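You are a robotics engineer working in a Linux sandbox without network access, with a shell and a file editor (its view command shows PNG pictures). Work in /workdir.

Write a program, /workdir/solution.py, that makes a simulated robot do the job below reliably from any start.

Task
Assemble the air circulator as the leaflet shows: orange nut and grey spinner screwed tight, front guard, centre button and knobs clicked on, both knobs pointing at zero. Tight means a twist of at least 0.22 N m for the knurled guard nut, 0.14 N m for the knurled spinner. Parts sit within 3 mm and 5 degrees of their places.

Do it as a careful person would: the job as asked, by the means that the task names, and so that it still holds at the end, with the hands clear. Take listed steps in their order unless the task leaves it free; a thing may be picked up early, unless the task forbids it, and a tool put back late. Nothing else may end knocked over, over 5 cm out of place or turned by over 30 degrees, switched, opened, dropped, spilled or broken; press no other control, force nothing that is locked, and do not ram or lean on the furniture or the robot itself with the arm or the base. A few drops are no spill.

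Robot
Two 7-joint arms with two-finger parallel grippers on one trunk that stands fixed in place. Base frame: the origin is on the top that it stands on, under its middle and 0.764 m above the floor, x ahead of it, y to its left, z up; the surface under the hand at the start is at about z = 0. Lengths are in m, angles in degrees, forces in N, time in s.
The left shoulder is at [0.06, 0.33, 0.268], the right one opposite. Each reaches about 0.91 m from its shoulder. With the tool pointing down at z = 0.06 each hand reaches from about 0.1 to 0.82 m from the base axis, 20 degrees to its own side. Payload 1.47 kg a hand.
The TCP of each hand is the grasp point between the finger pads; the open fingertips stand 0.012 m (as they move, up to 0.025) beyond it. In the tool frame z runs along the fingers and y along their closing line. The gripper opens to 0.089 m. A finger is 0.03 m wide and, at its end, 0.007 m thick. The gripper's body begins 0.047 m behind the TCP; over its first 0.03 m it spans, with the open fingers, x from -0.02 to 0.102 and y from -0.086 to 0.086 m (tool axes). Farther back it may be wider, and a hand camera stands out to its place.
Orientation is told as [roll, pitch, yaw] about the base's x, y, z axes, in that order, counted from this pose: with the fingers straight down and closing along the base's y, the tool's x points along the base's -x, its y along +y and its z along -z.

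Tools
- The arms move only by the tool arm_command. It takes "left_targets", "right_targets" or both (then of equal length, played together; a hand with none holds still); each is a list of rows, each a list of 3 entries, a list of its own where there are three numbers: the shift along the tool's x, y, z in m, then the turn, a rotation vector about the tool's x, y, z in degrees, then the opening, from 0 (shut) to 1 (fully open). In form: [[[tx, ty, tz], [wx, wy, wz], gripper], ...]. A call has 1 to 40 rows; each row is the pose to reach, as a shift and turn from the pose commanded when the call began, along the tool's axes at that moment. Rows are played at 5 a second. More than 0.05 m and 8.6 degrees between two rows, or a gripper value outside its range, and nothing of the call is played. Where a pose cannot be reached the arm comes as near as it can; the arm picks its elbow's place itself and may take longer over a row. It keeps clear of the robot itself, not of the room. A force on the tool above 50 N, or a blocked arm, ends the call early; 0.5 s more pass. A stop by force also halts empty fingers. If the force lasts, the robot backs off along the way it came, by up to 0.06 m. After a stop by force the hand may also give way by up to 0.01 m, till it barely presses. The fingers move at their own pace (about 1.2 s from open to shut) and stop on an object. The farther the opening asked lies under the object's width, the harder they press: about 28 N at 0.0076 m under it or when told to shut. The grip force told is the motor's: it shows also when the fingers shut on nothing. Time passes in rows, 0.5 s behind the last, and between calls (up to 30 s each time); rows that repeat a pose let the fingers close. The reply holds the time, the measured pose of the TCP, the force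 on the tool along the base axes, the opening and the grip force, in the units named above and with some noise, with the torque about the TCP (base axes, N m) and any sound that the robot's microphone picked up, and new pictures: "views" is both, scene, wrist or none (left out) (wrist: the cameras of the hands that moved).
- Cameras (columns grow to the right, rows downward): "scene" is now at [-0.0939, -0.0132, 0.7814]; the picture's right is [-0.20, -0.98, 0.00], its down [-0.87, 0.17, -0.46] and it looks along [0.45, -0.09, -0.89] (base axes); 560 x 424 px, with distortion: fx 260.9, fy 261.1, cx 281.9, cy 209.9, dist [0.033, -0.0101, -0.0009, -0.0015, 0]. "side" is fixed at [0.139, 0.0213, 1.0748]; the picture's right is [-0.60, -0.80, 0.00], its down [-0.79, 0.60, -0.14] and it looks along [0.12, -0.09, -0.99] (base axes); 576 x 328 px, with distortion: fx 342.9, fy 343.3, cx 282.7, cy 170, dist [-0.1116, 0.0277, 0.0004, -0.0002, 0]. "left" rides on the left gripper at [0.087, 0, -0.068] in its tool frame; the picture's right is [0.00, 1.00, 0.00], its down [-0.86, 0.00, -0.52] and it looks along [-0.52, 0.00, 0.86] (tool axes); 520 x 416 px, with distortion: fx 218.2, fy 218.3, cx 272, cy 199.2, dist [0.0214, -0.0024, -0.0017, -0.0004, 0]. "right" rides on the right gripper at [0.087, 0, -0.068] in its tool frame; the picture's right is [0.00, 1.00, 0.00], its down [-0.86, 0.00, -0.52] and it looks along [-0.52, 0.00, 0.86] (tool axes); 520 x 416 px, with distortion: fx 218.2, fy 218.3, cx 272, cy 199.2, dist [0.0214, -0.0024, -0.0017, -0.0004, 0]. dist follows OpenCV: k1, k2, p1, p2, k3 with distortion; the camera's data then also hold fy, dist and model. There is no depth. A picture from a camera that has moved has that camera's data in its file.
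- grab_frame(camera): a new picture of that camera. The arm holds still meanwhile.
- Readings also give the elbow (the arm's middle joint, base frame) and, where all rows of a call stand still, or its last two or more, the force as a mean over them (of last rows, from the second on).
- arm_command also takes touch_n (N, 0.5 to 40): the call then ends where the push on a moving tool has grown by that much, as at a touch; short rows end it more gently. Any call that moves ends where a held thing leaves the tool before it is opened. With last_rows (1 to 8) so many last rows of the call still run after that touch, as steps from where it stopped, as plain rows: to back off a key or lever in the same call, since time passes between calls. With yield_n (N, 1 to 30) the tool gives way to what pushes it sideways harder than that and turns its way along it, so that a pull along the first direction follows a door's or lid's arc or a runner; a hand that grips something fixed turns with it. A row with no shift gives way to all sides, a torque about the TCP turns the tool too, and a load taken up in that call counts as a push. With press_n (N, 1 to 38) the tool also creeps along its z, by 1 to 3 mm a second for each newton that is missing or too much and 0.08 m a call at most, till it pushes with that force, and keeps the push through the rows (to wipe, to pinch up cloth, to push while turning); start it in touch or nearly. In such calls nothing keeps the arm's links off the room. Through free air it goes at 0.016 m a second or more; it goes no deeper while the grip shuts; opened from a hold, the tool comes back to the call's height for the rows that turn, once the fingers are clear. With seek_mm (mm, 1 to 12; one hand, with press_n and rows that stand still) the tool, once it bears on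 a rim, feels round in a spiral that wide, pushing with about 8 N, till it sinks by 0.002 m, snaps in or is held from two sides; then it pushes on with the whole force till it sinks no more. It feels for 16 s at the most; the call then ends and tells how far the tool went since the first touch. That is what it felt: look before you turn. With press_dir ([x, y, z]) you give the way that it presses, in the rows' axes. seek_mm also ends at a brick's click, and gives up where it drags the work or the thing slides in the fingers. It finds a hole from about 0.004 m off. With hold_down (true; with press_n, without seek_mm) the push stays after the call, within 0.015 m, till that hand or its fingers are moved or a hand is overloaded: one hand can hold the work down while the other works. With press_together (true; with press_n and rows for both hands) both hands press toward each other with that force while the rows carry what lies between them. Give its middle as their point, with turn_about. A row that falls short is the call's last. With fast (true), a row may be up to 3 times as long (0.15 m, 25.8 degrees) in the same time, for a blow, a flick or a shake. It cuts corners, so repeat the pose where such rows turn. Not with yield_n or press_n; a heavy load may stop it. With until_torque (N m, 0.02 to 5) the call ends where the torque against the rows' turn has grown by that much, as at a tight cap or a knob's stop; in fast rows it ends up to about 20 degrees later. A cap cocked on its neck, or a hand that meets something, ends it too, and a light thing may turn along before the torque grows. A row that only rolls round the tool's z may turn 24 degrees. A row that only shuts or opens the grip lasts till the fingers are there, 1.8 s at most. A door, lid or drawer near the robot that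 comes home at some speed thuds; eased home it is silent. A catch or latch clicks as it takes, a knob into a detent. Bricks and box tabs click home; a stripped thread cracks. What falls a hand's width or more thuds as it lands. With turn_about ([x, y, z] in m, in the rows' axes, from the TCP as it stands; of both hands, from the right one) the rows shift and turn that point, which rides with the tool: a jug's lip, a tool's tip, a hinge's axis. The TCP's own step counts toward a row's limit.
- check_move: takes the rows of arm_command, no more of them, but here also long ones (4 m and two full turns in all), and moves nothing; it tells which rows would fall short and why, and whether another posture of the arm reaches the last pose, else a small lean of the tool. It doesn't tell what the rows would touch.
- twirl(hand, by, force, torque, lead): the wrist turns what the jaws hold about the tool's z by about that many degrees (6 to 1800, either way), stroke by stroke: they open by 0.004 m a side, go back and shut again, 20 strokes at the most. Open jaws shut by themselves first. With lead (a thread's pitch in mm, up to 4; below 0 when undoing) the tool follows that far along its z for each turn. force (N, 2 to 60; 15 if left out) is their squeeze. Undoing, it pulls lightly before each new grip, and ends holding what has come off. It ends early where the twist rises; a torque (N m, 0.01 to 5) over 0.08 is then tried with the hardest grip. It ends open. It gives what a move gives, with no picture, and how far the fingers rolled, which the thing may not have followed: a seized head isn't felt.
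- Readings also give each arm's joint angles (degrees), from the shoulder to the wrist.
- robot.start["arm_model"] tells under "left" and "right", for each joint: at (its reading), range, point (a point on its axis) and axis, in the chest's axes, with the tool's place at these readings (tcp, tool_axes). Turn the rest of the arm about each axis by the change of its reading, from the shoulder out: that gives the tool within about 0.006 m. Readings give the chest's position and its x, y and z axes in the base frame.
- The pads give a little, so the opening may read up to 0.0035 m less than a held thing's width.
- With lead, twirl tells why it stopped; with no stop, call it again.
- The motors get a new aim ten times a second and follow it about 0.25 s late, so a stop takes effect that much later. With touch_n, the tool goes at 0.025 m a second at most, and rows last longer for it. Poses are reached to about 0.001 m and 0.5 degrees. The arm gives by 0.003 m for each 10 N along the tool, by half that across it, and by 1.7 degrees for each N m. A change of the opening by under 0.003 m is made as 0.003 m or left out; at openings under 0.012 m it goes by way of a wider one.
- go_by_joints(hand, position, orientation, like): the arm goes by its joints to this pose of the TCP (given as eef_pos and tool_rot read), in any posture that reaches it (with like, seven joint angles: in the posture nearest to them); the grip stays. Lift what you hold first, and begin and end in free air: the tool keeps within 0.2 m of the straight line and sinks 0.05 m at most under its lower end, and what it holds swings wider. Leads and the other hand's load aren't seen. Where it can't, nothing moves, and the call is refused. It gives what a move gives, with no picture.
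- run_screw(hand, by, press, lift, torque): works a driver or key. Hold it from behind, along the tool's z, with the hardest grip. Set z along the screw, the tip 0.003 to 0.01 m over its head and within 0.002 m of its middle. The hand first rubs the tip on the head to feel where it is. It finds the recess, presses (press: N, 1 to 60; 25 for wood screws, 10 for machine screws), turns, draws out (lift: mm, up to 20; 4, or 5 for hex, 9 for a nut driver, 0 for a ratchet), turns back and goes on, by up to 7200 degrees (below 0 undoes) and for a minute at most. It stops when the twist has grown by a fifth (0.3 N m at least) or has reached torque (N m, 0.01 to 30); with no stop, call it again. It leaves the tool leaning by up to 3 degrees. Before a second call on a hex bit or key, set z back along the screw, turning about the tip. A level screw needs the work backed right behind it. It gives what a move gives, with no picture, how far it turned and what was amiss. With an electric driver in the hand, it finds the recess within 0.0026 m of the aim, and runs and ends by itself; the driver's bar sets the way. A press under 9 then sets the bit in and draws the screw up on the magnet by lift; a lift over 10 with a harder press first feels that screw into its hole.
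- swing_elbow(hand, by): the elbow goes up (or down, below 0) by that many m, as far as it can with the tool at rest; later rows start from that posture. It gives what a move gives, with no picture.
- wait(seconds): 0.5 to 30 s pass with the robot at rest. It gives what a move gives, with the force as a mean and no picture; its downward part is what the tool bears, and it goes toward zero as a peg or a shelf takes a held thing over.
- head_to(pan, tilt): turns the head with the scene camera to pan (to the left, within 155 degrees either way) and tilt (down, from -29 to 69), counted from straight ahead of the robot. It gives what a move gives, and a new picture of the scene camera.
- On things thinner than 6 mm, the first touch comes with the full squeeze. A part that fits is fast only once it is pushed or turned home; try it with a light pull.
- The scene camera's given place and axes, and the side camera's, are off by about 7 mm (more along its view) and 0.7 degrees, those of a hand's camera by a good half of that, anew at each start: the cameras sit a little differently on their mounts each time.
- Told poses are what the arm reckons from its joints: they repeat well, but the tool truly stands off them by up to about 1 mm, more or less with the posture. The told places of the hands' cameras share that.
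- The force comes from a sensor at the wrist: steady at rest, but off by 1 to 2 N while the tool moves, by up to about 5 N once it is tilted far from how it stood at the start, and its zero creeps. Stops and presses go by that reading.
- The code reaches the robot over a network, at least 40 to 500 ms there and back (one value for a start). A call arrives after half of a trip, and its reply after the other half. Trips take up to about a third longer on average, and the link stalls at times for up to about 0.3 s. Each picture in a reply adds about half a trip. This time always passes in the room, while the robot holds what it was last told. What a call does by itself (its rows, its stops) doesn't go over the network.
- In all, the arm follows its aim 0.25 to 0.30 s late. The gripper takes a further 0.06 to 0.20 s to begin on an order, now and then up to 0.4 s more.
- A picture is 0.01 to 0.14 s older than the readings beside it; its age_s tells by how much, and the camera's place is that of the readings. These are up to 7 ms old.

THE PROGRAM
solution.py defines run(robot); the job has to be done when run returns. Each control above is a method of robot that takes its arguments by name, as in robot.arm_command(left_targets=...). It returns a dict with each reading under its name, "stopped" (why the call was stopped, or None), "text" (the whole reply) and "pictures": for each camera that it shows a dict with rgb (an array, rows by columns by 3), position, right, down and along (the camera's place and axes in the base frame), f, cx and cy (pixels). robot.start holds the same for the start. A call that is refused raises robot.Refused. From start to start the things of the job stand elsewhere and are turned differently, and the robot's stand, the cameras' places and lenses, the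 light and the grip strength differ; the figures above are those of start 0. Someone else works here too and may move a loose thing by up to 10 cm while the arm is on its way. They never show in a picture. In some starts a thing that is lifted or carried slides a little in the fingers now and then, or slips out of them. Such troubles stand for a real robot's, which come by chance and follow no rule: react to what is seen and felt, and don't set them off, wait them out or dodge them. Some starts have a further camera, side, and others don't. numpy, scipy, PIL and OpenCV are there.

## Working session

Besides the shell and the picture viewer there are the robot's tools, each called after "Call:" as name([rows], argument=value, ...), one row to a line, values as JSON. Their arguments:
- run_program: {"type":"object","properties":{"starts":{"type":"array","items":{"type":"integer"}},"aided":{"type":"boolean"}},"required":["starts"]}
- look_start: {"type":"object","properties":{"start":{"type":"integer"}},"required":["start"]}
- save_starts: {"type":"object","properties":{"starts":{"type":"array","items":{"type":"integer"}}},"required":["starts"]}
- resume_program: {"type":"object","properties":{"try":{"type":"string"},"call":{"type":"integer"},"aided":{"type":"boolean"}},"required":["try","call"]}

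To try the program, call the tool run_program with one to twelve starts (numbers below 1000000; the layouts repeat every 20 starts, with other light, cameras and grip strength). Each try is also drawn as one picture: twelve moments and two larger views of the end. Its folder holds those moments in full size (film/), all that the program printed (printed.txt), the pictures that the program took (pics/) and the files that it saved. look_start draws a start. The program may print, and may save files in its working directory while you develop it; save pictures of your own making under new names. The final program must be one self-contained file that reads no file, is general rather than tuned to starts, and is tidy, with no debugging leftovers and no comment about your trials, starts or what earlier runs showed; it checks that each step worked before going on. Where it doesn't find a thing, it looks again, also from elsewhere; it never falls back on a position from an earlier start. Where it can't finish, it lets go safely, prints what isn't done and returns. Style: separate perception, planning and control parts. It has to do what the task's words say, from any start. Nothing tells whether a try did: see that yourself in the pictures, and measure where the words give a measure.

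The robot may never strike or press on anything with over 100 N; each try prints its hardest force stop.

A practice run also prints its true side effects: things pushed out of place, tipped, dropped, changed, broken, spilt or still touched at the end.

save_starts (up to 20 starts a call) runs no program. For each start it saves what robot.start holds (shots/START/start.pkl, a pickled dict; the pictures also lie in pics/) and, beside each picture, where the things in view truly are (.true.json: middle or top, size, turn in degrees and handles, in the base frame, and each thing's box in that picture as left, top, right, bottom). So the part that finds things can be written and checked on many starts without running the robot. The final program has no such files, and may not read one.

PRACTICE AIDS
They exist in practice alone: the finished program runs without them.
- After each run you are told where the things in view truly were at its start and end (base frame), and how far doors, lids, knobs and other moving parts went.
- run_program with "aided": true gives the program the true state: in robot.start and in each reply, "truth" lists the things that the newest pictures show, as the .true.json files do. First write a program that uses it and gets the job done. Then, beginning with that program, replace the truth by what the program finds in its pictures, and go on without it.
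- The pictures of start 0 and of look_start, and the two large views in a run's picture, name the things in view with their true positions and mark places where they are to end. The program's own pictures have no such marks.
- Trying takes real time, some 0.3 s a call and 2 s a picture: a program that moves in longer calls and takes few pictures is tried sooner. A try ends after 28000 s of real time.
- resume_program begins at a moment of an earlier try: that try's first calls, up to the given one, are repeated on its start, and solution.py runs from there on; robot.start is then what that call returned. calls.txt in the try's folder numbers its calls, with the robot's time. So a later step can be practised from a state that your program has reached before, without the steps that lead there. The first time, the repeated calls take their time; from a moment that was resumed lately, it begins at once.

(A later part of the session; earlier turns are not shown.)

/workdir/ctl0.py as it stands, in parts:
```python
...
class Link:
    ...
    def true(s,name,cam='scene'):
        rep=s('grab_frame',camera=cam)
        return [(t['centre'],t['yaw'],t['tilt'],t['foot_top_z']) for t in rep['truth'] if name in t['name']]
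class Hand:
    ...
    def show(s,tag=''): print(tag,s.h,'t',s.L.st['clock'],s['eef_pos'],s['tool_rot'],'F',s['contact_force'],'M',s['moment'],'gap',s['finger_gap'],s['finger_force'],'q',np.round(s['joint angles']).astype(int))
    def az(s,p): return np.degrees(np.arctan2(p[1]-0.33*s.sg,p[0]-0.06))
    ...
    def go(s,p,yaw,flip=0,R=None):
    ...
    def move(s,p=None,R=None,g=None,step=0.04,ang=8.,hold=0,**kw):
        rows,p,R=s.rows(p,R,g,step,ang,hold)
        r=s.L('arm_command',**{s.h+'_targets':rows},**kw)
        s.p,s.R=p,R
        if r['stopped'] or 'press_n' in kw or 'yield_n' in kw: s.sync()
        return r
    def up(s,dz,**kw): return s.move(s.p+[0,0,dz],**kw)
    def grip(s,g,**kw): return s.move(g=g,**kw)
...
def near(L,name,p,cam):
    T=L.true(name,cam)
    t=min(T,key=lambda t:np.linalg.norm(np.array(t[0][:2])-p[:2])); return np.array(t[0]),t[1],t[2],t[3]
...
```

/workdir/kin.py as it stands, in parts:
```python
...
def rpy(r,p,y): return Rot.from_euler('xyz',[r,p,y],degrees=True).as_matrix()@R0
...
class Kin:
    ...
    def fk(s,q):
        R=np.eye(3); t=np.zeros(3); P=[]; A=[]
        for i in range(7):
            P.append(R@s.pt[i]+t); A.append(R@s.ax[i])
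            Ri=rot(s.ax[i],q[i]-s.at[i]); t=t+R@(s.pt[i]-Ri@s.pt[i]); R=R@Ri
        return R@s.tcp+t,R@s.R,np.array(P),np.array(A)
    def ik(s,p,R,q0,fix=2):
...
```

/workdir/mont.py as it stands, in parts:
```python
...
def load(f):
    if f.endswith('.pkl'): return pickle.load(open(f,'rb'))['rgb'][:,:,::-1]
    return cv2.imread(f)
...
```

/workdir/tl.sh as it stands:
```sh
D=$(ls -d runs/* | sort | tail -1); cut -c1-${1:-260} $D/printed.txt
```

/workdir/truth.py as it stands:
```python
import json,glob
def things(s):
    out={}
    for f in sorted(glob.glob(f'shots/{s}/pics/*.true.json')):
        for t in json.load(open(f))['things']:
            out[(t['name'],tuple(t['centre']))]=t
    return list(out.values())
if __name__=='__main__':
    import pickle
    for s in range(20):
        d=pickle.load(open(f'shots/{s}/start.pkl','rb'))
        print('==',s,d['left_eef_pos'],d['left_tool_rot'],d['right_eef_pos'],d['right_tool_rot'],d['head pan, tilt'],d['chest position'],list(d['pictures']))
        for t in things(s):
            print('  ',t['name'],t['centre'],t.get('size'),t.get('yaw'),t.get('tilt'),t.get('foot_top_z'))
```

Call:
resume_program(try="023_start5", call=61, aided=true)

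```text
start 5: the program ran to its end; ended at 75 s after 18 calls; force stops 2, the hardest at 50 N; side effects: sf knob1 is still touched; picture: runs/024_start5/film.png
truly, at the start (base frame, m): fan motor stand middle [0.322, 0.042, 0.082], turned -90.0 degrees; rear fan guard middle [0.412, 0.316, 0.032], turned -90.0 degrees; fan rotor middle [0.256, 0.204, 0.022], turned -90.0 degrees; knurled guard nut middle [0.354, -0.084, 0.015], turned -90.0 degrees; knurled spinner middle [0.259, -0.083, 0.019], turned -90.0 degrees; front fan guard middle [0.408, -0.229, 0.038], turned -90.0 degrees; centre button middle [0.254, -0.158, 0.017], turned -90.0 degrees; fan control knob middle [0.257, 0.332, 0.018], turned -90.0 degrees; fan control knob middle [0.253, -0.248, 0.018], turned -90.0 degrees; air circulator kit board middle [0.345, 0.041, 0.005], turned -90.0 degrees; air circulator leaflet middle [0.637, 0.103, 0.133], turned -91.0 degrees; rubber mallet middle [0.36, -0.45, 0.029], turned 6.0 degrees; tape measure middle [0.62, -0.175, 0.033], turned -60.0 degrees; spray bottle trigger middle [0.667, -0.516, 0.225], turned to -0.0 degrees (shut 0.0, open 20.0); right tool box catch middle [0.338, -0.627, 0.132], turned to 0.0 degrees (shut 0.0, open 100.0); sponge middle [0.68, -0.38, 0.016]
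truly, at the end (base frame, m): fan motor stand middle [0.321, 0.04, 0.082], turned -89.0 degrees; rear fan guard middle [0.412, 0.316, 0.032], turned -90.0 degrees; fan rotor middle [0.256, 0.204, 0.022], turned -90.0 degrees; knurled guard nut middle [0.354, -0.084, 0.015], turned -90.0 degrees; knurled spinner middle [0.259, -0.083, 0.019], turned -90.0 degrees; front fan guard middle [0.408, -0.229, 0.038], turned -90.0 degrees; centre button middle [0.254, -0.158, 0.017], turned -90.0 degrees; fan control knob middle [0.257, 0.332, 0.018], turned -90.0 degrees; fan control knob middle [0.253, 0.008, 0.051], turned -67.0 degrees; air circulator kit board middle [0.345, 0.042, 0.005], turned -90.0 degrees; air circulator leaflet middle [0.637, 0.103, 0.133], turned -91.0 degrees; white side panel middle [0.452, 0.757, 0.107], turned -77.0 degrees; tape measure middle [0.62, -0.175, 0.033], turned -60.0 degrees; blue cloth middle [0.5, 0.495, 0.012], its own corners [[0.455, 0.544, 0.003], [0.451, 0.534, 0.009], [0.435, 0.524, 0.009], [0.453, 0.542, 0.021]], 29% lying open
truly, parts that move: spray bottle trigger turns from 0 (shut) to 20 (open) degrees: -0 at the start, -0 to -0 on the way, -0 at the end; right tool box catch turns from 0 (shut) to 100 (open) degrees: 0 at the start, 0 to 0 on the way, 0 at the end
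   ! arm_command ['stops so far: 2, the hardest at 50 N']
pull right t 66.7 [0.2482, 0.0046, 0.0613] [0.1, -0.2, -141.5] F [0.0, 0.3, 0.4] M [-0.06, -0.02, 0.01] gap 0.0263 27.7 q [154 -30 -96 143 -46  44  55]
      (array([0.253, 0.008, 0.046]), -67.0, 0, [0.037, 0.054]) [([0.321, 0.04, 0.082], -89.0, 0, [0.009, 0.155])]
   ! arm_command ['stops so far: 2, the hardest at 50 N']
pull right t 68.4 [0.2481, 0.0049, 0.0633] [0.1, -0.1, -141.5] F [-0.1, 0.0, 1.7] M [0.03, -0.07, 0.01] gap 0.0263 27.3 q [154 -30 -95 143 -45  44  55]
      (array([0.253, 0.009, 0.047]), -67.0, 0, [0.039, 0.056]) [([0.321, 0.04, 0.082], -89.0, 0, [0.009, 0.155])]
   ! arm_command ['stops so far: 2, the hardest at 50 N']
pull right t 70.0 [0.2482, 0.0047, 0.0639] [0.1, -0.2, -141.5] F [-0.3, 0.2, 0.1] M [0.02, -0.08, 0.0] gap 0.0263 27.3 q [153 -30 -95 143 -45  44  55]
      (array([0.253, 0.008, 0.048]), -67.0, 0, [0.039, 0.056]) [([0.321, 0.04, 0.082], -89.0, 0, [0.009, 0.155])]
   ! arm_command ['stops so far: 2, the hardest at 50 N']
pull right t 71.6 [0.2481, 0.0045, 0.065] [0.1, -0.2, -141.5] F [-0.4, 0.0, -0.1] M [0.01, -0.08, 0.0] gap 0.0263 27.9 q [153 -30 -95 143 -45  44  55]
      (array([0.253, 0.008, 0.049]), -67.0, 0, [0.04, 0.057]) [([0.321, 0.04, 0.082], -89.0, 0, [0.009, 0.155])]
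   ! arm_command ['stops so far: 2, the hardest at 50 N']
pull right t 73.2 [0.2483, 0.0045, 0.0657] [0.1, -0.2, -141.5] F [0.0, 0.1, -0.5] M [-0.02, -0.02, 0.0] gap 0.0263 28.2 q [153 -30 -94 143 -45  44  55]
      (array([0.253, 0.008, 0.05 ]), -67.0, 0, [0.041, 0.058]) [([0.321, 0.04, 0.082], -89.0, 0, [0.009, 0.155])]
   ! arm_command ['stops so far: 2, the hardest at 50 N']
pull right t 74.9 [0.2482, 0.0046, 0.0667] [0.1, -0.2, -141.5] F [-0.1, 0.2, -0.4] M [-0.03, -0.04, 0.01] gap 0.0263 27.8 q [153 -30 -94 143 -45  44  55]
      (array([0.253, 0.008, 0.051]), -67.0, 0, [0.042, 0.059]) [([0.321, 0.04, 0.082], -89.0, 0, [0.009, 0.155])]
```

```bash
cd /workdir; sh tl.sh 150 | grep -v 'stops so far'; cat > solution.py <<'EOF'
import sys,os
sys.path.insert(0,'/workdir')
from ctl0 import *
def run(robot):
    L=Link(robot); l=Hand(L,'left'); r=Hand(L,'right')
    S=r.p[:2].copy(); p0=r.p.copy()
    r.move(R=-166.5,ang=4); r.show('turn'); print(near(L,'knob',S,'right'))
    for k in range(3):
        r.up(0.001,hold=3); r.show('pull'); print('     ',near(L,'knob',S,'right'))
    r.move(p0,hold=2); r.show('back'); print('     ',near(L,'knob',S,'right'))
    r.grip(0.045); r.up(0.02); r.grip(0,hold=5)
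    r.up(-0.02,touch_n=3,step=0.003); r.show('touch')
    for f in (20,24,26,28,32):
        rep=r.move(hold=8,press_n=f,yield_n=1); r.show('yield');  print(near(L,'knob',S,'right'),L.true('stand','right'))
        if 'heard' in rep['text'] or rep['stopped']: break
    r.up(0.02,hold=2); r.show('up'); print(near(L,'knob',S,'right'),L.true('stand','right'))
EOF
```

```text
pull right t 66.7 [0.2482, 0.0046, 0.0613] [0.1, -0.2, -141.5] F [0.0, 0.3, 0.4] M [-0.06, -0.02, 0.01] gap 0.0263 27.7 q [154 -30 -96 143 -46  44  55
      (array([0.253, 0.008, 0.046]), -67.0, 0, [0.037, 0.054]) [([0.321, 0.04, 0.082], -89.0, 0, [0.009, 0.155])]
pull right t 68.4 [0.2481, 0.0049, 0.0633] [0.1, -0.1, -141.5] F [-0.1, 0.0, 1.7] M [0.03, -0.07, 0.01] gap 0.0263 27.3 q [154 -30 -95 143 -45  44  55
      (array([0.253, 0.009, 0.047]), -67.0, 0, [0.039, 0.056]) [([0.321, 0.04, 0.082], -89.0, 0, [0.009, 0.155])]
pull right t 70.0 [0.2482, 0.0047, 0.0639] [0.1, -0.2, -141.5] F [-0.3, 0.2, 0.1] M [0.02, -0.08, 0.0] gap 0.0263 27.3 q [153 -30 -95 143 -45  44  55]
      (array([0.253, 0.008, 0.048]), -67.0, 0, [0.039, 0.056]) [([0.321, 0.04, 0.082], -89.0, 0, [0.009, 0.155])]
pull right t 71.6 [0.2481, 0.0045, 0.065] [0.1, -0.2, -141.5] F [-0.4, 0.0, -0.1] M [0.01, -0.08, 0.0] gap 0.0263 27.9 q [153 -30 -95 143 -45  44  55]
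      (array([0.253, 0.008, 0.049]), -67.0, 0, [0.04, 0.057]) [([0.321, 0.04, 0.082], -89.0, 0, [0.009, 0.155])]
pull right t 73.2 [0.2483, 0.0045, 0.0657] [0.1, -0.2, -141.5] F [0.0, 0.1, -0.5] M [-0.02, -0.02, 0.0] gap 0.0263 28.2 q [153 -30 -94 143 -45  44  55
      (array([0.253, 0.008, 0.05 ]), -67.0, 0, [0.041, 0.058]) [([0.321, 0.04, 0.082], -89.0, 0, [0.009, 0.155])]
pull right t 74.9 [0.2482, 0.0046, 0.0667] [0.1, -0.2, -141.5] F [-0.1, 0.2, -0.4] M [-0.03, -0.04, 0.01] gap 0.0263 27.8 q [153 -30 -94 143 -45  44  
      (array([0.253, 0.008, 0.051]), -67.0, 0, [0.042, 0.059]) [([0.321, 0.04, 0.082], -89.0, 0, [0.009, 0.155])]
```

Call:
resume_program(try="011_start5", call=24, aided=true)

```text
start 5: the program ran to its end; ended at 45 s after 20 calls; force stops 0; side effects: none; picture: runs/025_start5/film.png
truly, at the start (base frame, m): fan motor stand middle [0.322, 0.042, 0.082], turned -90.0 degrees; rear fan guard middle [0.412, 0.316, 0.032], turned -90.0 degrees; fan rotor middle [0.256, 0.204, 0.022], turned -90.0 degrees; knurled guard nut middle [0.354, -0.084, 0.015], turned -90.0 degrees; knurled spinner middle [0.259, -0.083, 0.019], turned -90.0 degrees; front fan guard middle [0.408, -0.229, 0.038], turned -90.0 degrees; centre button middle [0.254, -0.158, 0.017], turned -90.0 degrees; fan control knob middle [0.257, 0.332, 0.018], turned -90.0 degrees; fan control knob middle [0.253, -0.248, 0.018], turned -90.0 degrees; air circulator kit board middle [0.345, 0.041, 0.005], turned -90.0 degrees; air circulator leaflet middle [0.637, 0.103, 0.133], turned -91.0 degrees; rubber mallet middle [0.36, -0.45, 0.029], turned 6.0 degrees; tape measure middle [0.62, -0.175, 0.033], turned -60.0 degrees; spray bottle trigger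 middle [0.667, -0.516, 0.225], turned to -0.0 degrees (shut 0.0, open 20.0); right tool box catch middle [0.338, -0.627, 0.132], turned to 0.0 degrees (shut 0.0, open 100.0); sponge middle [0.68, -0.38, 0.016]
truly, at the end (base frame, m): fan motor stand middle [0.322, 0.042, 0.082], turned -91.0 degrees; rear fan guard middle [0.412, 0.316, 0.032], turned -90.0 degrees; fan rotor middle [0.256, 0.204, 0.022], turned -90.0 degrees; knurled guard nut middle [0.354, -0.084, 0.015], turned -90.0 degrees; knurled spinner middle [0.259, -0.083, 0.019], turned -90.0 degrees; front fan guard middle [0.408, -0.229, 0.038], turned -90.0 degrees; centre button middle [0.254, -0.158, 0.017], turned -90.0 degrees; fan control knob middle [0.257, 0.332, 0.018], turned -90.0 degrees; fan control knob middle [0.253, 0.012, 0.046], turned -91.0 degrees; air circulator kit board middle [0.345, 0.041, 0.005], turned -90.0 degrees; air circulator leaflet middle [0.637, 0.103, 0.133], turned -91.0 degrees; white side panel middle [0.452, 0.757, 0.107], turned -77.0 degrees; tape measure middle [0.62, -0.175, 0.033], turned -60.0 degrees; blue cloth middle [0.5, 0.495, 0.012], its own corners [[0.455, 0.544, 0.003], [0.451, 0.534, 0.009], [0.435, 0.524, 0.009], [0.453, 0.542, 0.021]], 29% lying open
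truly, parts that move: spray bottle trigger turns from 0 (shut) to 20 (open) degrees: -0 at the start, -0 to -0 on the way, -0 at the end; right tool box catch turns from 0 (shut) to 100 (open) degrees: 0 at the start, 0 to 0 on the way, 0 at the end
turn right t 28.9 [0.2526, 0.011, 0.0668] [0.0, 0.2, -166.2] F [-1.3, 1.5, -0.2] M [-0.1, -0.4, 0.22] gap 0.0263 27.9 q [155 -26 -97 142 -41  42  77]
(array([0.253, 0.012, 0.047]), -90.0, 0, [0.039, 0.056])
pull right t 30.4 [0.2527, 0.0107, 0.0676] [0.0, 0.3, -166.2] F [0.1, -0.6, -0.3] M [0.07, 0.01, 0.01] gap 0.0263 28.1 q [155 -26 -96 142 -41  42  77]
      (array([0.253, 0.012, 0.048]), -90.0, 0, [0.04, 0.057])
pull right t 31.9 [0.2524, 0.0106, 0.0683] [-0.1, 0.1, -166.3] F [-0.8, 0.6, 0.3] M [-0.05, -0.08, 0.02] gap 0.0263 28.3 q [155 -26 -96 142 -41  42  77]
      (array([0.253, 0.011, 0.049]), -90.0, 0, [0.04, 0.057])
pull right t 33.5 [0.2525, 0.0105, 0.0693] [-0.1, -0.1, -166.3] F [0.2, 0.1, -0.1] M [0.0, 0.02, -0.01] gap 0.0263 27.9 q [154 -26 -96 142 -40  43  76]
      (array([0.253, 0.011, 0.05 ]), -90.0, 0, [0.041, 0.058])
back right t 34.8 [0.2525, 0.0109, 0.0668] [0.0, 0.2, -166.2] F [-1.1, -0.1, 1.1] M [0.06, -0.16, 0.02] gap 0.0263 28.6 q [155 -26 -97 142 -41  42  77]
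      (array([0.253, 0.011, 0.047]), -90.0, 0, [0.039, 0.056])
   ! arm_command ["stopped in row 4 (right hand): the force on the tool changed by as much as was asked; cp now lies on the row's line, as far along as the tool got"]
touch right t 40.7 [0.2522, 0.0108, 0.0794] [0.0, 0.2, -166.7] F [0.0, -0.3, 0.9] M [-0.01, 0.02, 0.01] gap 0.0 20.4 q [151 -26 -92 142 -40  44  77]
   ! arm_command ['heard: snap']
yield right t 43.1 [0.253, 0.0121, 0.0782] [-0.4, -0.2, -166.7] F [0.9, 0.2, 18.0] M [0.03, 0.04, 0.01] gap 0.0 21.6 q [152 -27 -93 142 -40  44  76]
(array([0.253, 0.012, 0.046]), -91.0, 0, [0.037, 0.054]) [([0.322, 0.042, 0.082], -91.0, 0, [0.009, 0.155])]
up right t 44.5 [0.2511, 0.0072, 0.09] [0.0, -0.6, -166.6] F [-0.3, -0.3, -0.3] M [0.04, -0.06, 0.02] gap 0.0 21.4 q [147 -27 -88 142 -38  46  75]
(array([0.253, 0.012, 0.046]), -91.0, 0, [0.038, 0.055]) [([0.322, 0.042, 0.082], -91.0, 0, [0.009, 0.155])]
```

```bash
cd /workdir; sh tl.sh 250
```

```text
turn right t 28.9 [0.2526, 0.011, 0.0668] [0.0, 0.2, -166.2] F [-1.3, 1.5, -0.2] M [-0.1, -0.4, 0.22] gap 0.0263 27.9 q [155 -26 -97 142 -41  42  77]
(array([0.253, 0.012, 0.047]), -90.0, 0, [0.039, 0.056])
pull right t 30.4 [0.2527, 0.0107, 0.0676] [0.0, 0.3, -166.2] F [0.1, -0.6, -0.3] M [0.07, 0.01, 0.01] gap 0.0263 28.1 q [155 -26 -96 142 -41  42  77]
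      (array([0.253, 0.012, 0.048]), -90.0, 0, [0.04, 0.057])
pull right t 31.9 [0.2524, 0.0106, 0.0683] [-0.1, 0.1, -166.3] F [-0.8, 0.6, 0.3] M [-0.05, -0.08, 0.02] gap 0.0263 28.3 q [155 -26 -96 142 -41  42  77]
      (array([0.253, 0.011, 0.049]), -90.0, 0, [0.04, 0.057])
pull right t 33.5 [0.2525, 0.0105, 0.0693] [-0.1, -0.1, -166.3] F [0.2, 0.1, -0.1] M [0.0, 0.02, -0.01] gap 0.0263 27.9 q [154 -26 -96 142 -40  43  76]
      (array([0.253, 0.011, 0.05 ]), -90.0, 0, [0.041, 0.058])
back right t 34.8 [0.2525, 0.0109, 0.0668] [0.0, 0.2, -166.2] F [-1.1, -0.1, 1.1] M [0.06, -0.16, 0.02] gap 0.0263 28.6 q [155 -26 -97 142 -41  42  77]
      (array([0.253, 0.011, 0.047]), -90.0, 0, [0.039, 0.056])
   ! arm_command ["stopped in row 4 (right hand): the force on the tool changed by as much as was asked; cp now lies on the row's line, as far along as the tool got"]
touch right t 40.7 [0.2522, 0.0108, 0.0794] [0.0, 0.2, -166.7] F [0.0, -0.3, 0.9] M [-0.01, 0.02, 0.01] gap 0.0 20.4 q [151 -26 -92 142 -40  44  77]
   ! arm_command ['heard: snap']
yield right t 43.1 [0.253, 0.0121, 0.0782] [-0.4, -0.2, -166.7] F [0.9, 0.2, 18.0] M [0.03, 0.04, 0.01] gap 0.0 21.6 q [152 -27 -93 142 -40  44  76]
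(array([0.253, 0.012, 0.046]), -91.0, 0, [0.037, 0.054]) [([0.322, 0.042, 0.082], -91.0, 0, [0.009, 0.155])]
up right t 44.5 [0.2511, 0.0072, 0.09] [0.0, -0.6, -166.6] F [-0.3, -0.3, -0.3] M [0.04, -0.06, 0.02] gap 0.0 21.4 q [147 -27 -88 142 -38  46  75]
(array([0.253, 0.012, 0.046]), -91.0, 0, [0.038, 0.055]) [([0.322, 0.042, 0.082], -91.0, 0, [0.009, 0.155])]
```

```bash
cd /workdir; grep -l check_move runs/*/solution.py; for r in $(grep -l check_move runs/*/solution.py); do d=$(dirname $r); echo == $d; cut -c1-330 $d/printed.txt | head -12; done; python3 - <<'EOF'
import numpy as np
from truth import things
for s in range(20):
    out=[]
    for t in things(s):
        n=t['name']
        if any(k in n for k in('knob','rotor','spinner','button','nut','guard','stand')):
            c=np.array(t['centre'][:2]); nm=n.split()[-1] if 'fan guard' not in n else n.split()[0]
            if 'stand' in n:
                a=np.radians(t['yaw']+90); f=np.array([np.cos(a),np.sin(a)]); l=np.array([-f[1],f[0]]); sh=c+0.0385*f
                P=[('pinL',sh-0.107*f+0.031*l),('pinR',sh-0.107*f-0.031*l),('shaft',sh)]
            else: P=[(nm,c)]
            for nm,c in P:
                dl=np.linalg.norm(c-[0.06,0.33]); dr=np.linalg.norm(c-[0.06,-0.33])
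                if min(dl,dr)<0.225: out.append(f'{nm} L{dl:.3f}/R{dr:.3f}')
    print(s,'; '.join(out))
EOF
```

```text
runs/005_start12/solution.py
== runs/005_start12
left [0.3  0.6  0.42] -131.6335393365702 [-48. -20.   0. 105.  -0.  95.  -0.] None [0.3, 0.6002, 0.4198] [0.1, 0.3, -131.6] [-49.4, -20.0, 0.7, 105.4, 0.3, 94.3, -0.3] 3.5
clock: 3.5
left_eef_pos: [0.3, 0.6002, 0.4198]
left_tool_rot: [0.1, 0.3, -131.6]
left_contact_force: [-0.2, -0.1, 0.0]
left_moment: [0.01, -0.03, 0.0]
left_finger_gap: 0.0888
left_finger_force: 0.1
left_joint angles: [-49.4, -20.0, 0.7, 105.4, 0.3, 94.3, -0.3]
left_elbow: [0.0269, 0.291, 0.5612]
rig
right [0.31 0.07 0.3 ] -122.00538320808352 [ 58.  -1.   0. 107.   0.  75.  -0.] None [0.3099, 0.0702, 0.3006] [0.1, -0.1, -122.0] [59.7, -1.4, -1.6, 106.5, -0.2, 75.0, 0.1] 3.5
0 spinner L0.582/R0.179; button L0.653/R0.146; knob L0.207/R0.533; knob L0.741/R0.159
1 rotor L0.218/R0.572; knob L0.184/R0.695; knob L0.599/R0.205
2 rotor L0.177/R0.580; knob L0.150/R0.705; knob L0.572/R0.187
3 knob L0.197/R0.682; knob L0.615/R0.198
4 rotor L0.170/R0.595; knob L0.156/R0.721; knob L0.555/R0.192
5 knob L0.197/R0.691; knob L0.609/R0.210
6 button L0.630/R0.200; knob L0.224/R0.584; knob L0.716/R0.193
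7 knob L0.198/R0.691; knob L0.608/R0.206
8 button L0.640/R0.201; knob L0.727/R0.199
9 rotor L0.174/R0.580; knob L0.148/R0.705; knob L0.569/R0.182
10 pinR L0.563/R0.225; spinner L0.655/R0.196; button L0.726/R0.193
11 pinR L0.543/R0.203; spinner L0.635/R0.162; button L0.707/R0.154; knob L0.795/R0.193
12 rotor L0.174/R0.580; knob L0.148/R0.705; knob L0.569/R0.182
13 spinner L0.676/R0.196; button L0.747/R0.200
14 button L0.578/R0.176; knob L0.161/R0.608; knob L0.666/R0.145
15 spinner L0.604/R0.168; button L0.676/R0.145; knob L0.223/R0.511; knob L0.764/R0.171
16 pinL L0.548/R0.194; pinR L0.608/R0.158; spinner L0.701/R0.152; button L0.774/R0.176
17 knob L0.188/R0.681; knob L0.617/R0.211
18 rotor L0.174/R0.580; knob L0.148/R0.705; knob L0.569/R0.182
19 knob L0.191/R0.678; knob L0.618/R0.200
```

```bash
cd /workdir; cat > solution.py <<'EOF'
import sys,os
sys.path.insert(0,'/workdir')
from ctl0 import *
def run(robot):
    L=Link(robot); l=Hand(L,'left'); r=Hand(L,'right')
    for a,b in ((r,l),(l,r)):
        sg=b.sg
        p=np.array([0.12,0.68*sg,0.42]); b.go(p,b.az(p)+180); b.show()
        p=np.array([0.3,0.1*sg,0.25]); y0=a.az(p)+180; a.go(p,y0); a.grip(0.05); a.show()
        first=True
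        for x in (0.17,0.19,0.205,0.225,0.25):
            for y in ((0.15,0.23,0.29,0.33,0.36) if sg>0 else (0.23,0.33)):
                res=[]
                for dy in (-100,-50,0,50,100):
                    rows=[]
                    for z in (0.2,0.036):
                        d=a.R.T@(np.array([x,y*sg,z])-a.p)
                        rows.append([list(map(float,d)),[0,0,float(-dy)],0.5])
                    rep=robot.check_move(**{a.h+'_targets':rows})
                    if first: print(rep); first=False
                    t=rep['text'].replace('\n',' | ')
                    res.append(t[:230])
                print(a.h,x,y,'r=%.3f'%np.hypot(x-0.06,y-0.33),'reach %.3f'%np.hypot(x-0.06,y+0.33))
                for t in res: print('      ',t)
EOF
```

```text
(no output)
```

Call:
run_program(starts=[12], aided=true)

```text
start 12: the program ran to its end; ended at 25 s after 181 calls; force stops 0; side effects: none; picture: runs/026_start12/film.png
truly, at the start (base frame, m): fan motor stand middle [0.272, 0.07, 0.082], turned -90.0 degrees; rear fan guard middle [0.36, 0.345, 0.032], turned -90.0 degrees; fan rotor middle [0.204, 0.232, 0.022], turned -90.0 degrees; knurled guard nut middle [0.305, -0.055, 0.015], turned -90.0 degrees; knurled spinner middle [0.21, -0.055, 0.019], turned -90.0 degrees; front fan guard middle [0.36, -0.2, 0.038], turned -90.0 degrees; centre button middle [0.205, -0.13, 0.017], turned -90.0 degrees; fan control knob middle [0.205, 0.36, 0.018], turned -90.0 degrees; fan control knob middle [0.205, -0.22, 0.018], turned -90.0 degrees; air circulator leaflet middle [0.585, 0.15, 0.133], turned -90.0 degrees; air circulator kit board middle [0.295, 0.07, 0.005], turned -90.0 degrees; rubber mallet middle [0.31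, -0.4, 0.029], turned 6.0 degrees; tape measure middle [0.57, -0.125, 0.033], turned -60.0 degrees; spray bottle trigger middle [0.617, -0.466, 0.225], turned to -0.0 degrees (shut 0.0, open 20.0)
truly, at the end (base frame, m): fan motor stand middle [0.272, 0.07, 0.082], turned -90.0 degrees; rear fan guard middle [0.36, 0.345, 0.032], turned -90.0 degrees; fan rotor middle [0.204, 0.232, 0.022], turned -90.0 degrees; knurled guard nut middle [0.305, -0.055, 0.015], turned -90.0 degrees; knurled spinner middle [0.21, -0.055, 0.019], turned -90.0 degrees; front fan guard middle [0.36, -0.2, 0.038], turned -90.0 degrees; centre button middle [0.205, -0.13, 0.017], turned -90.0 degrees; fan control knob middle [0.205, 0.36, 0.018], turned -90.0 degrees; fan control knob middle [0.205, -0.22, 0.018], turned -90.0 degrees; air circulator kit board middle [0.295, 0.07, 0.005], turned -90.0 degrees; right tool box catch middle [0.288, -0.577, 0.132], turned to 0.0 degrees (shut 0.0, open 100.0); tape measure middle [0.57, -0.125, 0.033], turned -60.0 degrees; tool box lid middle [0.4, -0.687, 0.166], turned to -0.0 degrees (shut 0.0, open 105.0); rubber mallet middle [0.31, -0.4, 0.029], turned 6.0 degrees; air circulator leaflet middle [0.585, 0.15, 0.133], turned -90.0 degrees; yellow t-shirt middle [0.027, -0.577, 0.011], its own corners (two of the hem, then the upper outer ends) [[0.136, -0.55, 0.013], [0.135, -0.625, 0.008], [0.056, -0.644, 0.009], [0.056, -0.514, 0.011]], the middle of its top edge [0.138, -0.573, 0.009], 29% lying open
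truly, parts that move: spray bottle trigger turns from 0 (shut) to 20 (open) degrees: -0 at the start, -0 to -0 on the way, -0 at the end; right tool box catch turns from 0 (shut) to 100 (open) degrees: 0 at the start, 0 to 0 on the way, 0 at the end; tool box lid turns from 0 (shut) to 105 (open) degrees: -0 at the start, -0 to -0 on the way, -0 at the end
rt: row 1, 2 (row 1: the arm would meet the other arm; short by 0.007 m and 4.0 degrees; another posture of the arm reaches the last pose)
left 0.225 0.33 r=0.165 reach 0.680
       left hand would fall short: row 1, 2 (row 1: the arm would meet the other arm; short by 0.101 m and 41.0 degrees; no clear posture reaches the last pose from here; it does with the tool turned by [-5.0, 14.0, 0.0] degrees about th
       left hand would fall short: row 1, 2 (row 1: the arm would meet the other arm; short by 0.069 m and 14.0 degrees; no clear posture reaches the last pose from here; it does with the tool turned by [-14.0, 5.0, 0.0] degrees about th
       left hand would fall short: row 1, 2 (row 1: the arm would meet the other arm; short by 0.094 m and 0.0 degrees; no clear posture reaches the last pose from here; it does with the tool turned by [-14.0, 4.0, 0.0] degrees about the
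       left hand would fall short: row 1, 2 (row 1: the arm would meet the other arm; short by 0.064 m and 13.0 degrees; no clear posture reaches the last pose from here; it does with the tool turned by [-15.0, 3.0, 0.0] degrees about th
       left hand would fall short: row 1, 2 (row 1: the arm would meet the other arm; short by 0.077 m and 31.0 degrees; no clear posture reaches the last pose from here; it does with the tool turned by [-15.0, 2.0, 0.0] degrees about th
left 0.25 0.23 r=0.215 reach 0.591
       left hand would fall short: row 1, 2 (row 1: the arm would meet the other arm; short by 0.046 m and 31.0 degrees; another posture of the arm reaches the last pose)
       every row is in reach
       every row is in reach
       every row is in reach
       every row is in reach
left 0.25 0.33 r=0.190 reach 0.687
       left hand would fall short: row 1, 2 (row 1: the arm would meet the other arm; short by 0.073 m and 30.0 degrees; another posture of the arm reaches the last pose)
       left hand would fall short: row 1, 2 (row 1: the arm would meet the other arm; short by 0.046 m and 9.0 degrees; another posture of the arm reaches the last pose)
       left hand would fall short: row 1, 2 (row 1: the arm would meet the other arm; short by 0.065 m and 0.0 degrees; another posture of the arm reaches the last pose)
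       left hand would fall short: row 2 (row 2: the arm would meet the other arm; short by 0.151 m and 0.0 degrees; no clear posture reaches the last pose from here; it does with the tool turned by [-15.0, 3.0, 0.0] degrees about the ba
       every row is in reach
```

```bash
cd /workdir; python3 - <<'EOF'
import re
L=open('runs/026_start12/printed.txt').read().split('\n')
for l in L:
    if l.startswith('{'): print(l[:600]); continue
    if l.startswith('      '):
        if 'every row' in l: print('ok'.ljust(22),end='')
        else:
            m=re.search(r'\(row (\d): (.*?); short by ([\d.]+)',l)
            print((f"r{m.group(1)} {m.group(2)[-9:]} {m.group(3)}"+('*' if 'another posture' in l else '')).ljust(22) if m else l[:100],end='')
    else: print('\n'+l[:160].ljust(40),end='')
EOF
```

```text
 left t 3.5 [0.1198, 0.6802, 0.4199] [0.1, 0.0, -99.7] F [-0.3, -0.6, -0.2] M [0.08, -0.02, 0.0] gap 0.0888 0.1 q [-78 -21  -2 106  -1  95   1]
 right t 8.6 [0.2995, 0.0998, 0.2499] [-0.1, 0.1, -119.4] F [0.2, -0.2, 0.0] M [0.03, 0.02, 0.0] gap 0.05 0.0 q [ 61   3   0 109   0  67   0]{'stopped': None, 'text': 'every row is in reach', 'every row is in reach': '', 'truth': [{'name': 'fan motor stand', 'centre': [0.272, 0.07, 0.082], 'size': [0.128, 0.187, 0.146], 'yaw': -90.0, 'tilt': 0, 'foot_top_z': [0.009, 0.155]}, {'name': 'rear fan guard', 'centre': [0.36, 0.345, 0.032], 'size': [0.167, 0.167, 0.046], 'yaw': -90.0, 'tilt': 0, 'foot_top_z': [0.009, 0.055]}, {'name': 'fan rotor', 'centre': [0.204, 0.232, 0.022], 'size': [0.125, 0.126, 0.026], 'yaw': -90.0, 'tilt': 0, 'foot_top_z': [0.009, 0.035]}, {'name': 'knurled guard nut', 'centre': [0.305, -0.055, 0.015], 'size': [0.

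right 0.17 0.15 r=0.211 reach 0.492     ok                    ok                    ok                    r1 other arm 0.018*   ok                    
right 0.17 0.23 r=0.149 reach 0.571     r1 other arm 0.044    r1 other arm 0.05     r1 other arm 0.049    r1 other arm 0.067    r1 other arm 0.096    
right 0.17 0.29 r=0.117 reach 0.630     r1 other arm 0.086    r1 other arm 0.101    r1 other arm 0.094    r1 other arm 0.081    r1 other arm 0.128    
right 0.17 0.33 r=0.110 reach 0.669     r1 other arm 0.113    r1 other arm 0.133    r1 other arm 0.13     r1 other arm 0.116    r1 other arm 0.145    
right 0.17 0.36 r=0.114 reach 0.699     r1 other arm 0.136    r1 other arm 0.157    r1 other arm 0.157    r1 other arm 0.141    r1 other arm 0.156    
right 0.19 0.15 r=0.222 reach 0.497     ok                    ok                    ok                    r1 other arm 0.005*   ok                    
right 0.19 0.23 r=0.164 reach 0.575     r1 other arm 0.029    r1 other arm 0.036    r1 other arm 0.032    r1 other arm 0.052    r1 other arm 0.084    
right 0.19 0.29 r=0.136 reach 0.633     r1 other arm 0.074    r1 other arm 0.084    r1 other arm 0.084    r1 other arm 0.069    r1 other arm 0.115    
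right 0.19 0.33 r=0.130 reach 0.673     r1 other arm 0.104    r1 other arm 0.115    r1 other arm 0.119    r1 other arm 0.103    r1 other arm 0.13     
right 0.19 0.36 r=0.133 reach 0.702     r1 other arm 0.126    r1 other arm 0.137    r1 other arm 0.145    r1 other arm 0.127    r1 other arm 0.138    
right 0.205 0.15 r=0.231 reach 0.501    ok                    ok                    ok                    ok                    ok                    
right 0.205 0.23 r=0.176 reach 0.578    r1 other arm 0.023*   r1 other arm 0.02*    r1 other arm 0.018*   r1 other arm 0.039*   r1 other arm 0.074*   
right 0.205 0.29 r=0.150 reach 0.637    r1 other arm 0.067    r1 other arm 0.065    r1 other arm 0.076    r1 other arm 0.059    r1 other arm 0.105    
right 0.205 0.33 r=0.145 reach 0.676    r1 other arm 0.095    r1 other arm 0.077    r1 other arm 0.11     r1 other arm 0.091    r1 other arm 0.119    
right 0.205 0.36 r=0.148 reach 0.705    r1 other arm 0.118    r1 other arm 0.1      r1 other arm 0.135    r1 other arm 0.114    r1 other arm 0.124    
right 0.225 0.15 r=0.244 reach 0.508    ok                    ok                    ok                    ok                    ok                    
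right 0.225 0.23 r=0.193 reach 0.584    r1 other arm 0.006*   ok                    r1 other arm 0.009*   r1 other arm 0.021*   r1 other arm 0.062*   
right 0.225 0.29 r=0.170 reach 0.642    r1 other arm 0.05     r1 other arm 0.037    r1 other arm 0.062    r1 other arm 0.042    r1 other arm 0.092    
right 0.225 0.33 r=0.165 reach 0.680    r1 other arm 0.077    r1 other arm 0.064    r1 other arm 0.094    r1 other arm 0.069    r1 other arm 0.101    
right 0.225 0.36 r=0.168 reach 0.709    r1 other arm 0.096    r1 other arm 0.086    r1 other arm 0.119    r1 other arm 0.102    r1 other arm 0.096    
right 0.25 0.15 r=0.262 reach 0.516     ok                    ok                    ok                    ok                    ok                    
right 0.25 0.23 r=0.215 reach 0.591     ok                    ok                    ok                    ok                    r1 other arm 0.046*   
right 0.25 0.29 r=0.194 reach 0.648     ok                    r1 other arm 0.014*   r1 other arm 0.037*   ok                    r1 other arm 0.074*   
right 0.25 0.33 r=0.190 reach 0.687     ok                    r2 other arm 0.158    r1 other arm 0.065*   r1 other arm 0.046*   r1 other arm 0.074*   
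right 0.25 0.36 r=0.192 reach 0.716     r1 stretched 0.017    r1 stretched 0.019    r1 stretched 0.018    r1 other arm 0.077    r1 stretched 0.019    
 right t 17.4 [0.12, -0.68, 0.4202] [-0.2, 0.2, 99.6] F [0.0, 0.0, 0.1] M [0.01, 0.01, -0.01] gap 0.05 0.0 q [-77 -21  -2 106  -1  95   1]
 left t 22.4 [0.2997, -0.1001, 0.2502] [0.1, 0.1, 119.0] F [-0.3, -0.3, -0.3] M [0.03, -0.04, -0.01] gap 0.05 0.0 q [ 48   4  13 109  -1  67   0]{'stopped': None, 'text': 'left hand would fall short: row 1, 2 (row 1: the arm would meet the other arm; short by 0.097 m and 51.0 degrees; no clear posture reaches the last pose from here; it does with the tool turned by [-14.0, -5.0, 0.0] degrees about the base axes)', 'left hand would fall short': 'row 1, 2 (row 1: the arm would meet the other arm; short by 0.097 m and 51.0 degrees; no clear posture reaches the last pose from here; it does with the tool turned by [-14.0, -5.0, 0.0] degrees about the base axes)', 'truth': [{'name': 'fan motor stand', 'centre': [0.272, 0.07, 0.082], 'size': 

left 0.17 0.23 r=0.149 reach 0.571      r1 other arm 0.097    r1 other arm 0.067    r1 other arm 0.048    r1 other arm 0.05     r1 other arm 0.045    
left 0.17 0.33 r=0.110 reach 0.669      r1 other arm 0.145    r1 other arm 0.118    r1 other arm 0.132    r1 other arm 0.133    r1 other arm 0.113    
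left 0.19 0.23 r=0.164 reach 0.575      r1 other arm 0.084    r1 other arm 0.052    r1 other arm 0.032    r1 other arm 0.037    r1 other arm 0.03     
left 0.19 0.33 r=0.130 reach 0.673      r1 other arm 0.13     r1 other arm 0.104    r1 other arm 0.12     r1 other arm 0.115    r1 other arm 0.104    
left 0.205 0.23 r=0.176 reach 0.578     r1 other arm 0.075*   r1 other arm 0.039*   r1 other arm 0.018*   r1 other arm 0.021*   r1 other arm 0.023*   
left 0.205 0.33 r=0.145 reach 0.676     r1 other arm 0.118    r1 other arm 0.091    r1 other arm 0.111    r1 other arm 0.077    r1 other arm 0.096    
left 0.225 0.23 r=0.193 reach 0.584     r1 other arm 0.063*   r1 other arm 0.021*   r1 other arm 0.01*    ok                    r1 other arm 0.007*   
left 0.225 0.33 r=0.165 reach 0.680     r1 other arm 0.101    r1 other arm 0.069    r1 other arm 0.094    r1 other arm 0.064    r1 other arm 0.077    
left 0.25 0.23 r=0.215 reach 0.591      r1 other arm 0.046*   ok                    ok                    ok                    ok                    
left 0.25 0.33 r=0.190 reach 0.687      r1 other arm 0.073*   r1 other arm 0.046*   r1 other arm 0.065*   r2 other arm 0.151    ok                    
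                                        
```

```bash
cd /workdir; cat > e2.py <<'EOF'
import pickle,numpy as np
from kin import *
np.set_printoptions(precision=3,suppress=True,linewidth=200)
d=pickle.load(open('shots/12/start.pkl','rb'))
for h,sg in(('left',1),):
    K=Kin(d,h)
    for p in ([0.205,0.36,0.036],[0.205,0.36,0.15],[0.27,0.33,0.036],[0.2,0.1,0.062],[0.25,0.0,0.062],[0.25,0.0,0.15],[0.36,0.2,0.036],[0.36,0.2,0.15],[0.26,0.33,0.25],[0.26,0.33,0.3]):
        p=np.array(p); az=np.degrees(np.arctan2(p[1]-0.33,p[0]-0.06))
        print(p,'az %.0f r %.3f'%(az,np.hypot(p[0]-.06,p[1]-.33)))
        for s in(1,-1):
            q=np.array([-az+25*s,-30,-15*s,155,165*s,-50,0.])
            for j5 in(165,150,135,125,110):
                q[4]=j5*s
                r=K.ik(p,rpy(0,0,az),q,4)
                if r is None: print('   none',j5*s); continue
                q=r; t,R,P,A=K.fk(q)
                print('   ',np.round(q).astype(int),'elbow',P[3],'wrist',P[5])
EOF
python3 e2.py
```

```text
[0.205 0.36  0.036] az 12 r 0.148
    [ 34 -10 -38 164 165 -24  21] elbow [0.069 0.363 0.564] wrist [0.28  0.347 0.283]
    [ 56 -16 -54 166 150 -27  42] elbow [0.066 0.397 0.558] wrist [0.27  0.322 0.283]
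    [ 69 -26 -61 169 135 -32  62] elbow [0.065 0.443 0.543] wrist [0.253 0.302 0.283]
    [ 75 -34 -65 171 125 -39  74] elbow [0.069 0.484 0.522] wrist [0.24  0.293 0.283]
    [ 84 -55 -73 175 110 -57  90] elbow [0.088 0.566 0.446] wrist [0.221 0.286 0.283]
    [ -57  -10   38  164 -165  -24  -21] elbow [0.082 0.304 0.564] wrist [0.269 0.401 0.283]
    [ -79  -16   54  166 -150  -27  -42] elbow [0.092 0.271 0.558] wrist [0.25  0.421 0.283]
    [ -92  -26   61  169 -135  -32  -62] elbow [0.11  0.228 0.543] wrist [0.226 0.433 0.283]
    [ -99  -34   65  171 -125  -39  -74] elbow [0.13  0.192 0.522] wrist [0.21  0.436 0.283]
    [-108  -55   73  175 -110  -57  -90] elbow [0.179 0.124 0.447] wrist [0.19  0.434 0.283]
[0.205 0.36  0.15 ] az 12 r 0.148
    [ 23 -32 -23 158 165 -53  24] elbow [-0.037  0.394  0.542] wrist [0.279 0.343 0.397]
    [ 53 -44 -39 160 150 -60  50] elbow [-0.019  0.488  0.508] wrist [0.265 0.313 0.397]
    [ 80 -68 -48 164 135 -79  80] elbow [0.055 0.592 0.409] wrist [0.233 0.289 0.397]
   none 125
   none 110
    [ -47  -32   23  158 -165  -53  -25] elbow [-0.003  0.232  0.542] wrist [0.266 0.405 0.397]
    [ -76  -44   39  160 -150  -60  -50] elbow [0.05  0.154 0.508] wrist [0.241 0.427 0.397]
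    [-104  -68   48  165 -135  -79  -80] elbow [0.16  0.088 0.409] wrist [0.202 0.436 0.397]
   none -125
   none -110
[0.27  0.33  0.036] az 0 r 0.210
    [ 116   -7 -110  152  165  -26   19] elbow [0.128 0.357 0.556] wrist [0.342 0.306 0.283]
    [105 -14 -94 154 150 -29  37] elbow [0.13  0.388 0.551] wrist [0.33  0.284 0.283]
    [102 -23 -87 156 135 -33  55] elbow [0.134 0.428 0.539] wrist [0.314 0.268 0.283]
    [102 -31 -85 158 125 -39  66] elbow [0.141 0.463 0.521] wrist [0.301 0.261 0.283]
    [103 -51 -84 161 110 -55  81] elbow [0.162 0.535 0.458] wrist [0.282 0.255 0.283]
    [-116   -7  110  152 -165  -26  -19] elbow [0.128 0.303 0.556] wrist [0.342 0.355 0.283]
    [-105  -14   94  154 -150  -29  -37] elbow [0.13  0.272 0.551] wrist [0.33  0.376 0.283]
    [-102  -23   87  156 -135  -33  -55] elbow [0.135 0.232 0.539] wrist [0.313 0.392 0.283]
    [-102  -31   85  158 -125  -39  -66] elbow [0.142 0.196 0.521] wrist [0.301 0.4   0.283]
    [-103  -51   84  161 -110  -55  -81] elbow [0.163 0.125 0.458] wrist [0.282 0.405 0.283]
[0.2   0.1   0.062] az -59 r 0.269
    [ 194  -11 -130  139  165  -34   17] elbow [0.137 0.269 0.549] wrist [0.218 0.026 0.309]
    [ 176  -18 -107  141  150  -37   34] elbow [0.171 0.287 0.541] wrist [0.196 0.024 0.309]
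    [170 -29 -96 143 135 -43  51] elbow [0.214 0.305 0.522] wrist [0.175 0.028 0.309]
    [168 -39 -91 145 125 -50  61] elbow [0.251 0.318 0.496] wrist [0.162 0.034 0.309]
    [168 -61 -86 148 110 -67  75] elbow [0.318 0.333 0.416] wrist [0.148 0.045 0.309]
    [ -77  -11  130  139 -165  -34  -17] elbow [0.079 0.234 0.549] wrist [0.257 0.05  0.309]
    [ -59  -18  107  141 -150  -37  -34] elbow [0.048 0.212 0.541] wrist [0.269 0.069 0.309]
    [ -52  -29   96  143 -135  -43  -51] elbow [0.012 0.182 0.522] wrist [0.275 0.089 0.309]
    [ -50  -39   91  145 -125  -50  -61] elbow [-0.017  0.155  0.496] wrist [0.276 0.103 0.309]
    [ -50  -61   86  148 -110  -67  -75] elbow [-0.061  0.101  0.416] wrist [0.273 0.121 0.309]
[0.25  0.    0.062] az -60 r 0.381
    [ 222  -26 -157  114  165  -43   14] elbow [0.174 0.199 0.509] wrist [ 0.27  -0.073  0.309]
    [ 207  -31 -136  115  150  -46   29] elbow [0.206 0.215 0.5  ] wrist [ 0.252 -0.076  0.309]
    [ 195  -39 -119  117  135  -51   42] elbow [0.244 0.232 0.48 ] wrist [ 0.234 -0.074  0.309]
    [ 190  -47 -109  119  125  -57   51] elbow [0.274 0.244 0.456] wrist [ 0.223 -0.071  0.309]
    [184 -64 -96 122 110 -72  61] elbow [0.321 0.258 0.392] wrist [ 0.211 -0.065  0.309]
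    [-102  -26  157  114 -165  -43  -14] elbow [0.116 0.165 0.509] wrist [ 0.303 -0.054  0.309]
    [ -87  -31  136  115 -150  -46  -29] elbow [0.086 0.146 0.5  ] wrist [ 0.315 -0.04   0.309]
    [ -75  -39  118  118 -135  -51  -42] elbow [0.052 0.121 0.48 ] wrist [ 0.322 -0.023  0.309]
    [ -69  -47  109  119 -125  -57  -51] elbow [0.027 0.102 0.456] wrist [ 0.325 -0.012  0.309]
    [ -64  -64   96  122 -110  -72  -61] elbow [-0.009  0.068  0.392] wrist [0.326 0.001 0.309]
[0.25 0.   0.15] az -60 r 0.381
    [ 209  -20 -141  110  165  -55   15] elbow [0.165 0.234 0.53 ] wrist [ 0.27  -0.073  0.397]
    [ 191  -28 -116  111  150  -59   29] elbow [0.207 0.252 0.515] wrist [ 0.251 -0.076  0.397]
    [184 -41 -99 114 135 -67  43] elbow [0.255 0.266 0.483] wrist [ 0.233 -0.074  0.397]
    [182 -52 -91 115 125 -74  52] elbow [0.29  0.27  0.448] wrist [ 0.222 -0.071  0.397]
    [183 -73 -79 118 110 -91  63] elbow [0.334 0.263 0.363] wrist [ 0.209 -0.064  0.397]
    [ -89  -20  141  110 -165  -55  -15] elbow [0.09  0.191 0.53 ] wrist [ 0.303 -0.054  0.397]
    [ -71  -28  116  111 -150  -59  -29] elbow [0.053 0.163 0.515] wrist [ 0.315 -0.039  0.397]
    [ -63  -41   99  114 -135  -66  -43] elbow [0.018 0.129 0.483] wrist [ 0.323 -0.022  0.397]
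    [ -62  -52   91  115 -125  -74  -52] elbow [-0.004  0.101  0.448] wrist [ 0.325 -0.011  0.397]
    [ -63  -73   79  118 -110  -91  -63] elbow [-0.019  0.059  0.363] wrist [0.326 0.004 0.397]
[0.36  0.2   0.036] az -23 r 0.327
    [ 184  -21 -156  127  165  -34   16] elbow [0.209 0.297 0.524] wrist [0.419 0.152 0.283]
    [ 168  -25 -135  129  150  -37   31] elbow [0.223 0.327 0.517] wrist [0.404 0.138 0.283]
    [ 156  -32 -118  131  135  -42   46] elbow [0.241 0.362 0.502] wrist [0.387 0.129 0.283]
    [ 149  -40 -109  133  125  -47   55] elbow [0.258 0.39  0.482] wrist [0.375 0.126 0.283]
    [143 -57 -98 135 110 -62  67] elbow [0.29  0.439 0.423] wrist [0.359 0.124 0.283]
    [-138  -21  156  127 -165  -34  -16] elbow [0.185 0.244 0.524] wrist [0.435 0.19  0.283]
    [-121  -25  135  129 -150  -37  -31] elbow [0.174 0.214 0.517] wrist [0.435 0.21  0.283]
    [-109  -32  118  131 -135  -42  -46] elbow [0.161 0.176 0.502] wrist [0.43  0.229 0.283]
    [-102  -40  109  133 -125  -47  -55] elbow [0.152 0.145 0.482] wrist [0.424 0.24  0.283]
    [ -96  -57   98  135 -110  -62  -67] elbow [0.138 0.088 0.423] wrist [0.415 0.253 0.283]
[0.36 0.2  0.15] az -23 r 0.327
    [ 148  -13 -117  123  165  -52   16] elbow [0.162 0.338 0.547] wrist [0.419 0.152 0.397]
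    [136 -25 -98 124 150 -56  32] elbow [0.189 0.382 0.531] wrist [0.403 0.137 0.397]
    [134 -40 -87 127 135 -64  48] elbow [0.227 0.426 0.495] wrist [0.384 0.128 0.397]
    [135 -53 -81 129 125 -73  58] elbow [0.259 0.453 0.452] wrist [0.371 0.125 0.397]
    [141 -79 -73 132 110 -95  72] elbow [0.313 0.469 0.341] wrist [0.353 0.124 0.397]
    [-101  -13  117  123 -165  -52  -16] elbow [0.124 0.25  0.547] wrist [0.435 0.191 0.397]
    [ -89  -25   98  124 -150  -56  -32] elbow [0.111 0.2   0.531] wrist [0.435 0.212 0.397]
    [ -87  -40   87  127 -135  -64  -48] elbow [0.104 0.143 0.495] wrist [0.429 0.232 0.397]
    [ -89  -53   81  129 -125  -73  -58] elbow [0.106 0.101 0.452] wrist [0.422 0.243 0.397]
    [ -94  -79   73  132 -110  -95  -72] elbow [0.132 0.05  0.341] wrist [0.41  0.257 0.397]
[0.26 0.33 0.25] az 0 r 0.200
    [ 45 -30 -29 137 165 -70  24] elbow [0.004 0.422 0.545] wrist [0.329 0.299 0.497]
    [ 77 -45 -44 140 150 -78  50] elbow [0.055 0.515 0.501] wrist [0.309 0.272 0.497]
    [ 120  -85  -42  147  135 -109   97] elbow [0.233 0.564 0.331] wrist [0.251 0.255 0.497]
   none 125
   none 110
    [ -45  -30   29  137 -165  -70  -24] elbow [0.004 0.238 0.545] wrist [0.329 0.361 0.497]
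    [ -77  -45   44  140 -150  -78  -50] elbow [0.055 0.145 0.501] wrist [0.309 0.388 0.497]
   none -135
   none -125
   none -110
[0.26 0.33 0.3 ] az 0 r 0.200
    [ 48 -31 -29 130 165 -78  26] elbow [0.004 0.431 0.542] wrist [0.328 0.297 0.547]
    [ 84 -49 -41 133 150 -88  55] elbow [0.075 0.528 0.49 ] wrist [0.303 0.268 0.547]
   none 135
   none 125
   none 110
    [ -48  -31   29  130 -165  -78  -26] elbow [0.004 0.229 0.542] wrist [0.328 0.363 0.547]
    [ -84  -49   41  133 -150  -88  -55] elbow [0.075 0.132 0.49 ] wrist [0.303 0.392 0.547]
   none -135
   none -125
   none -110
```

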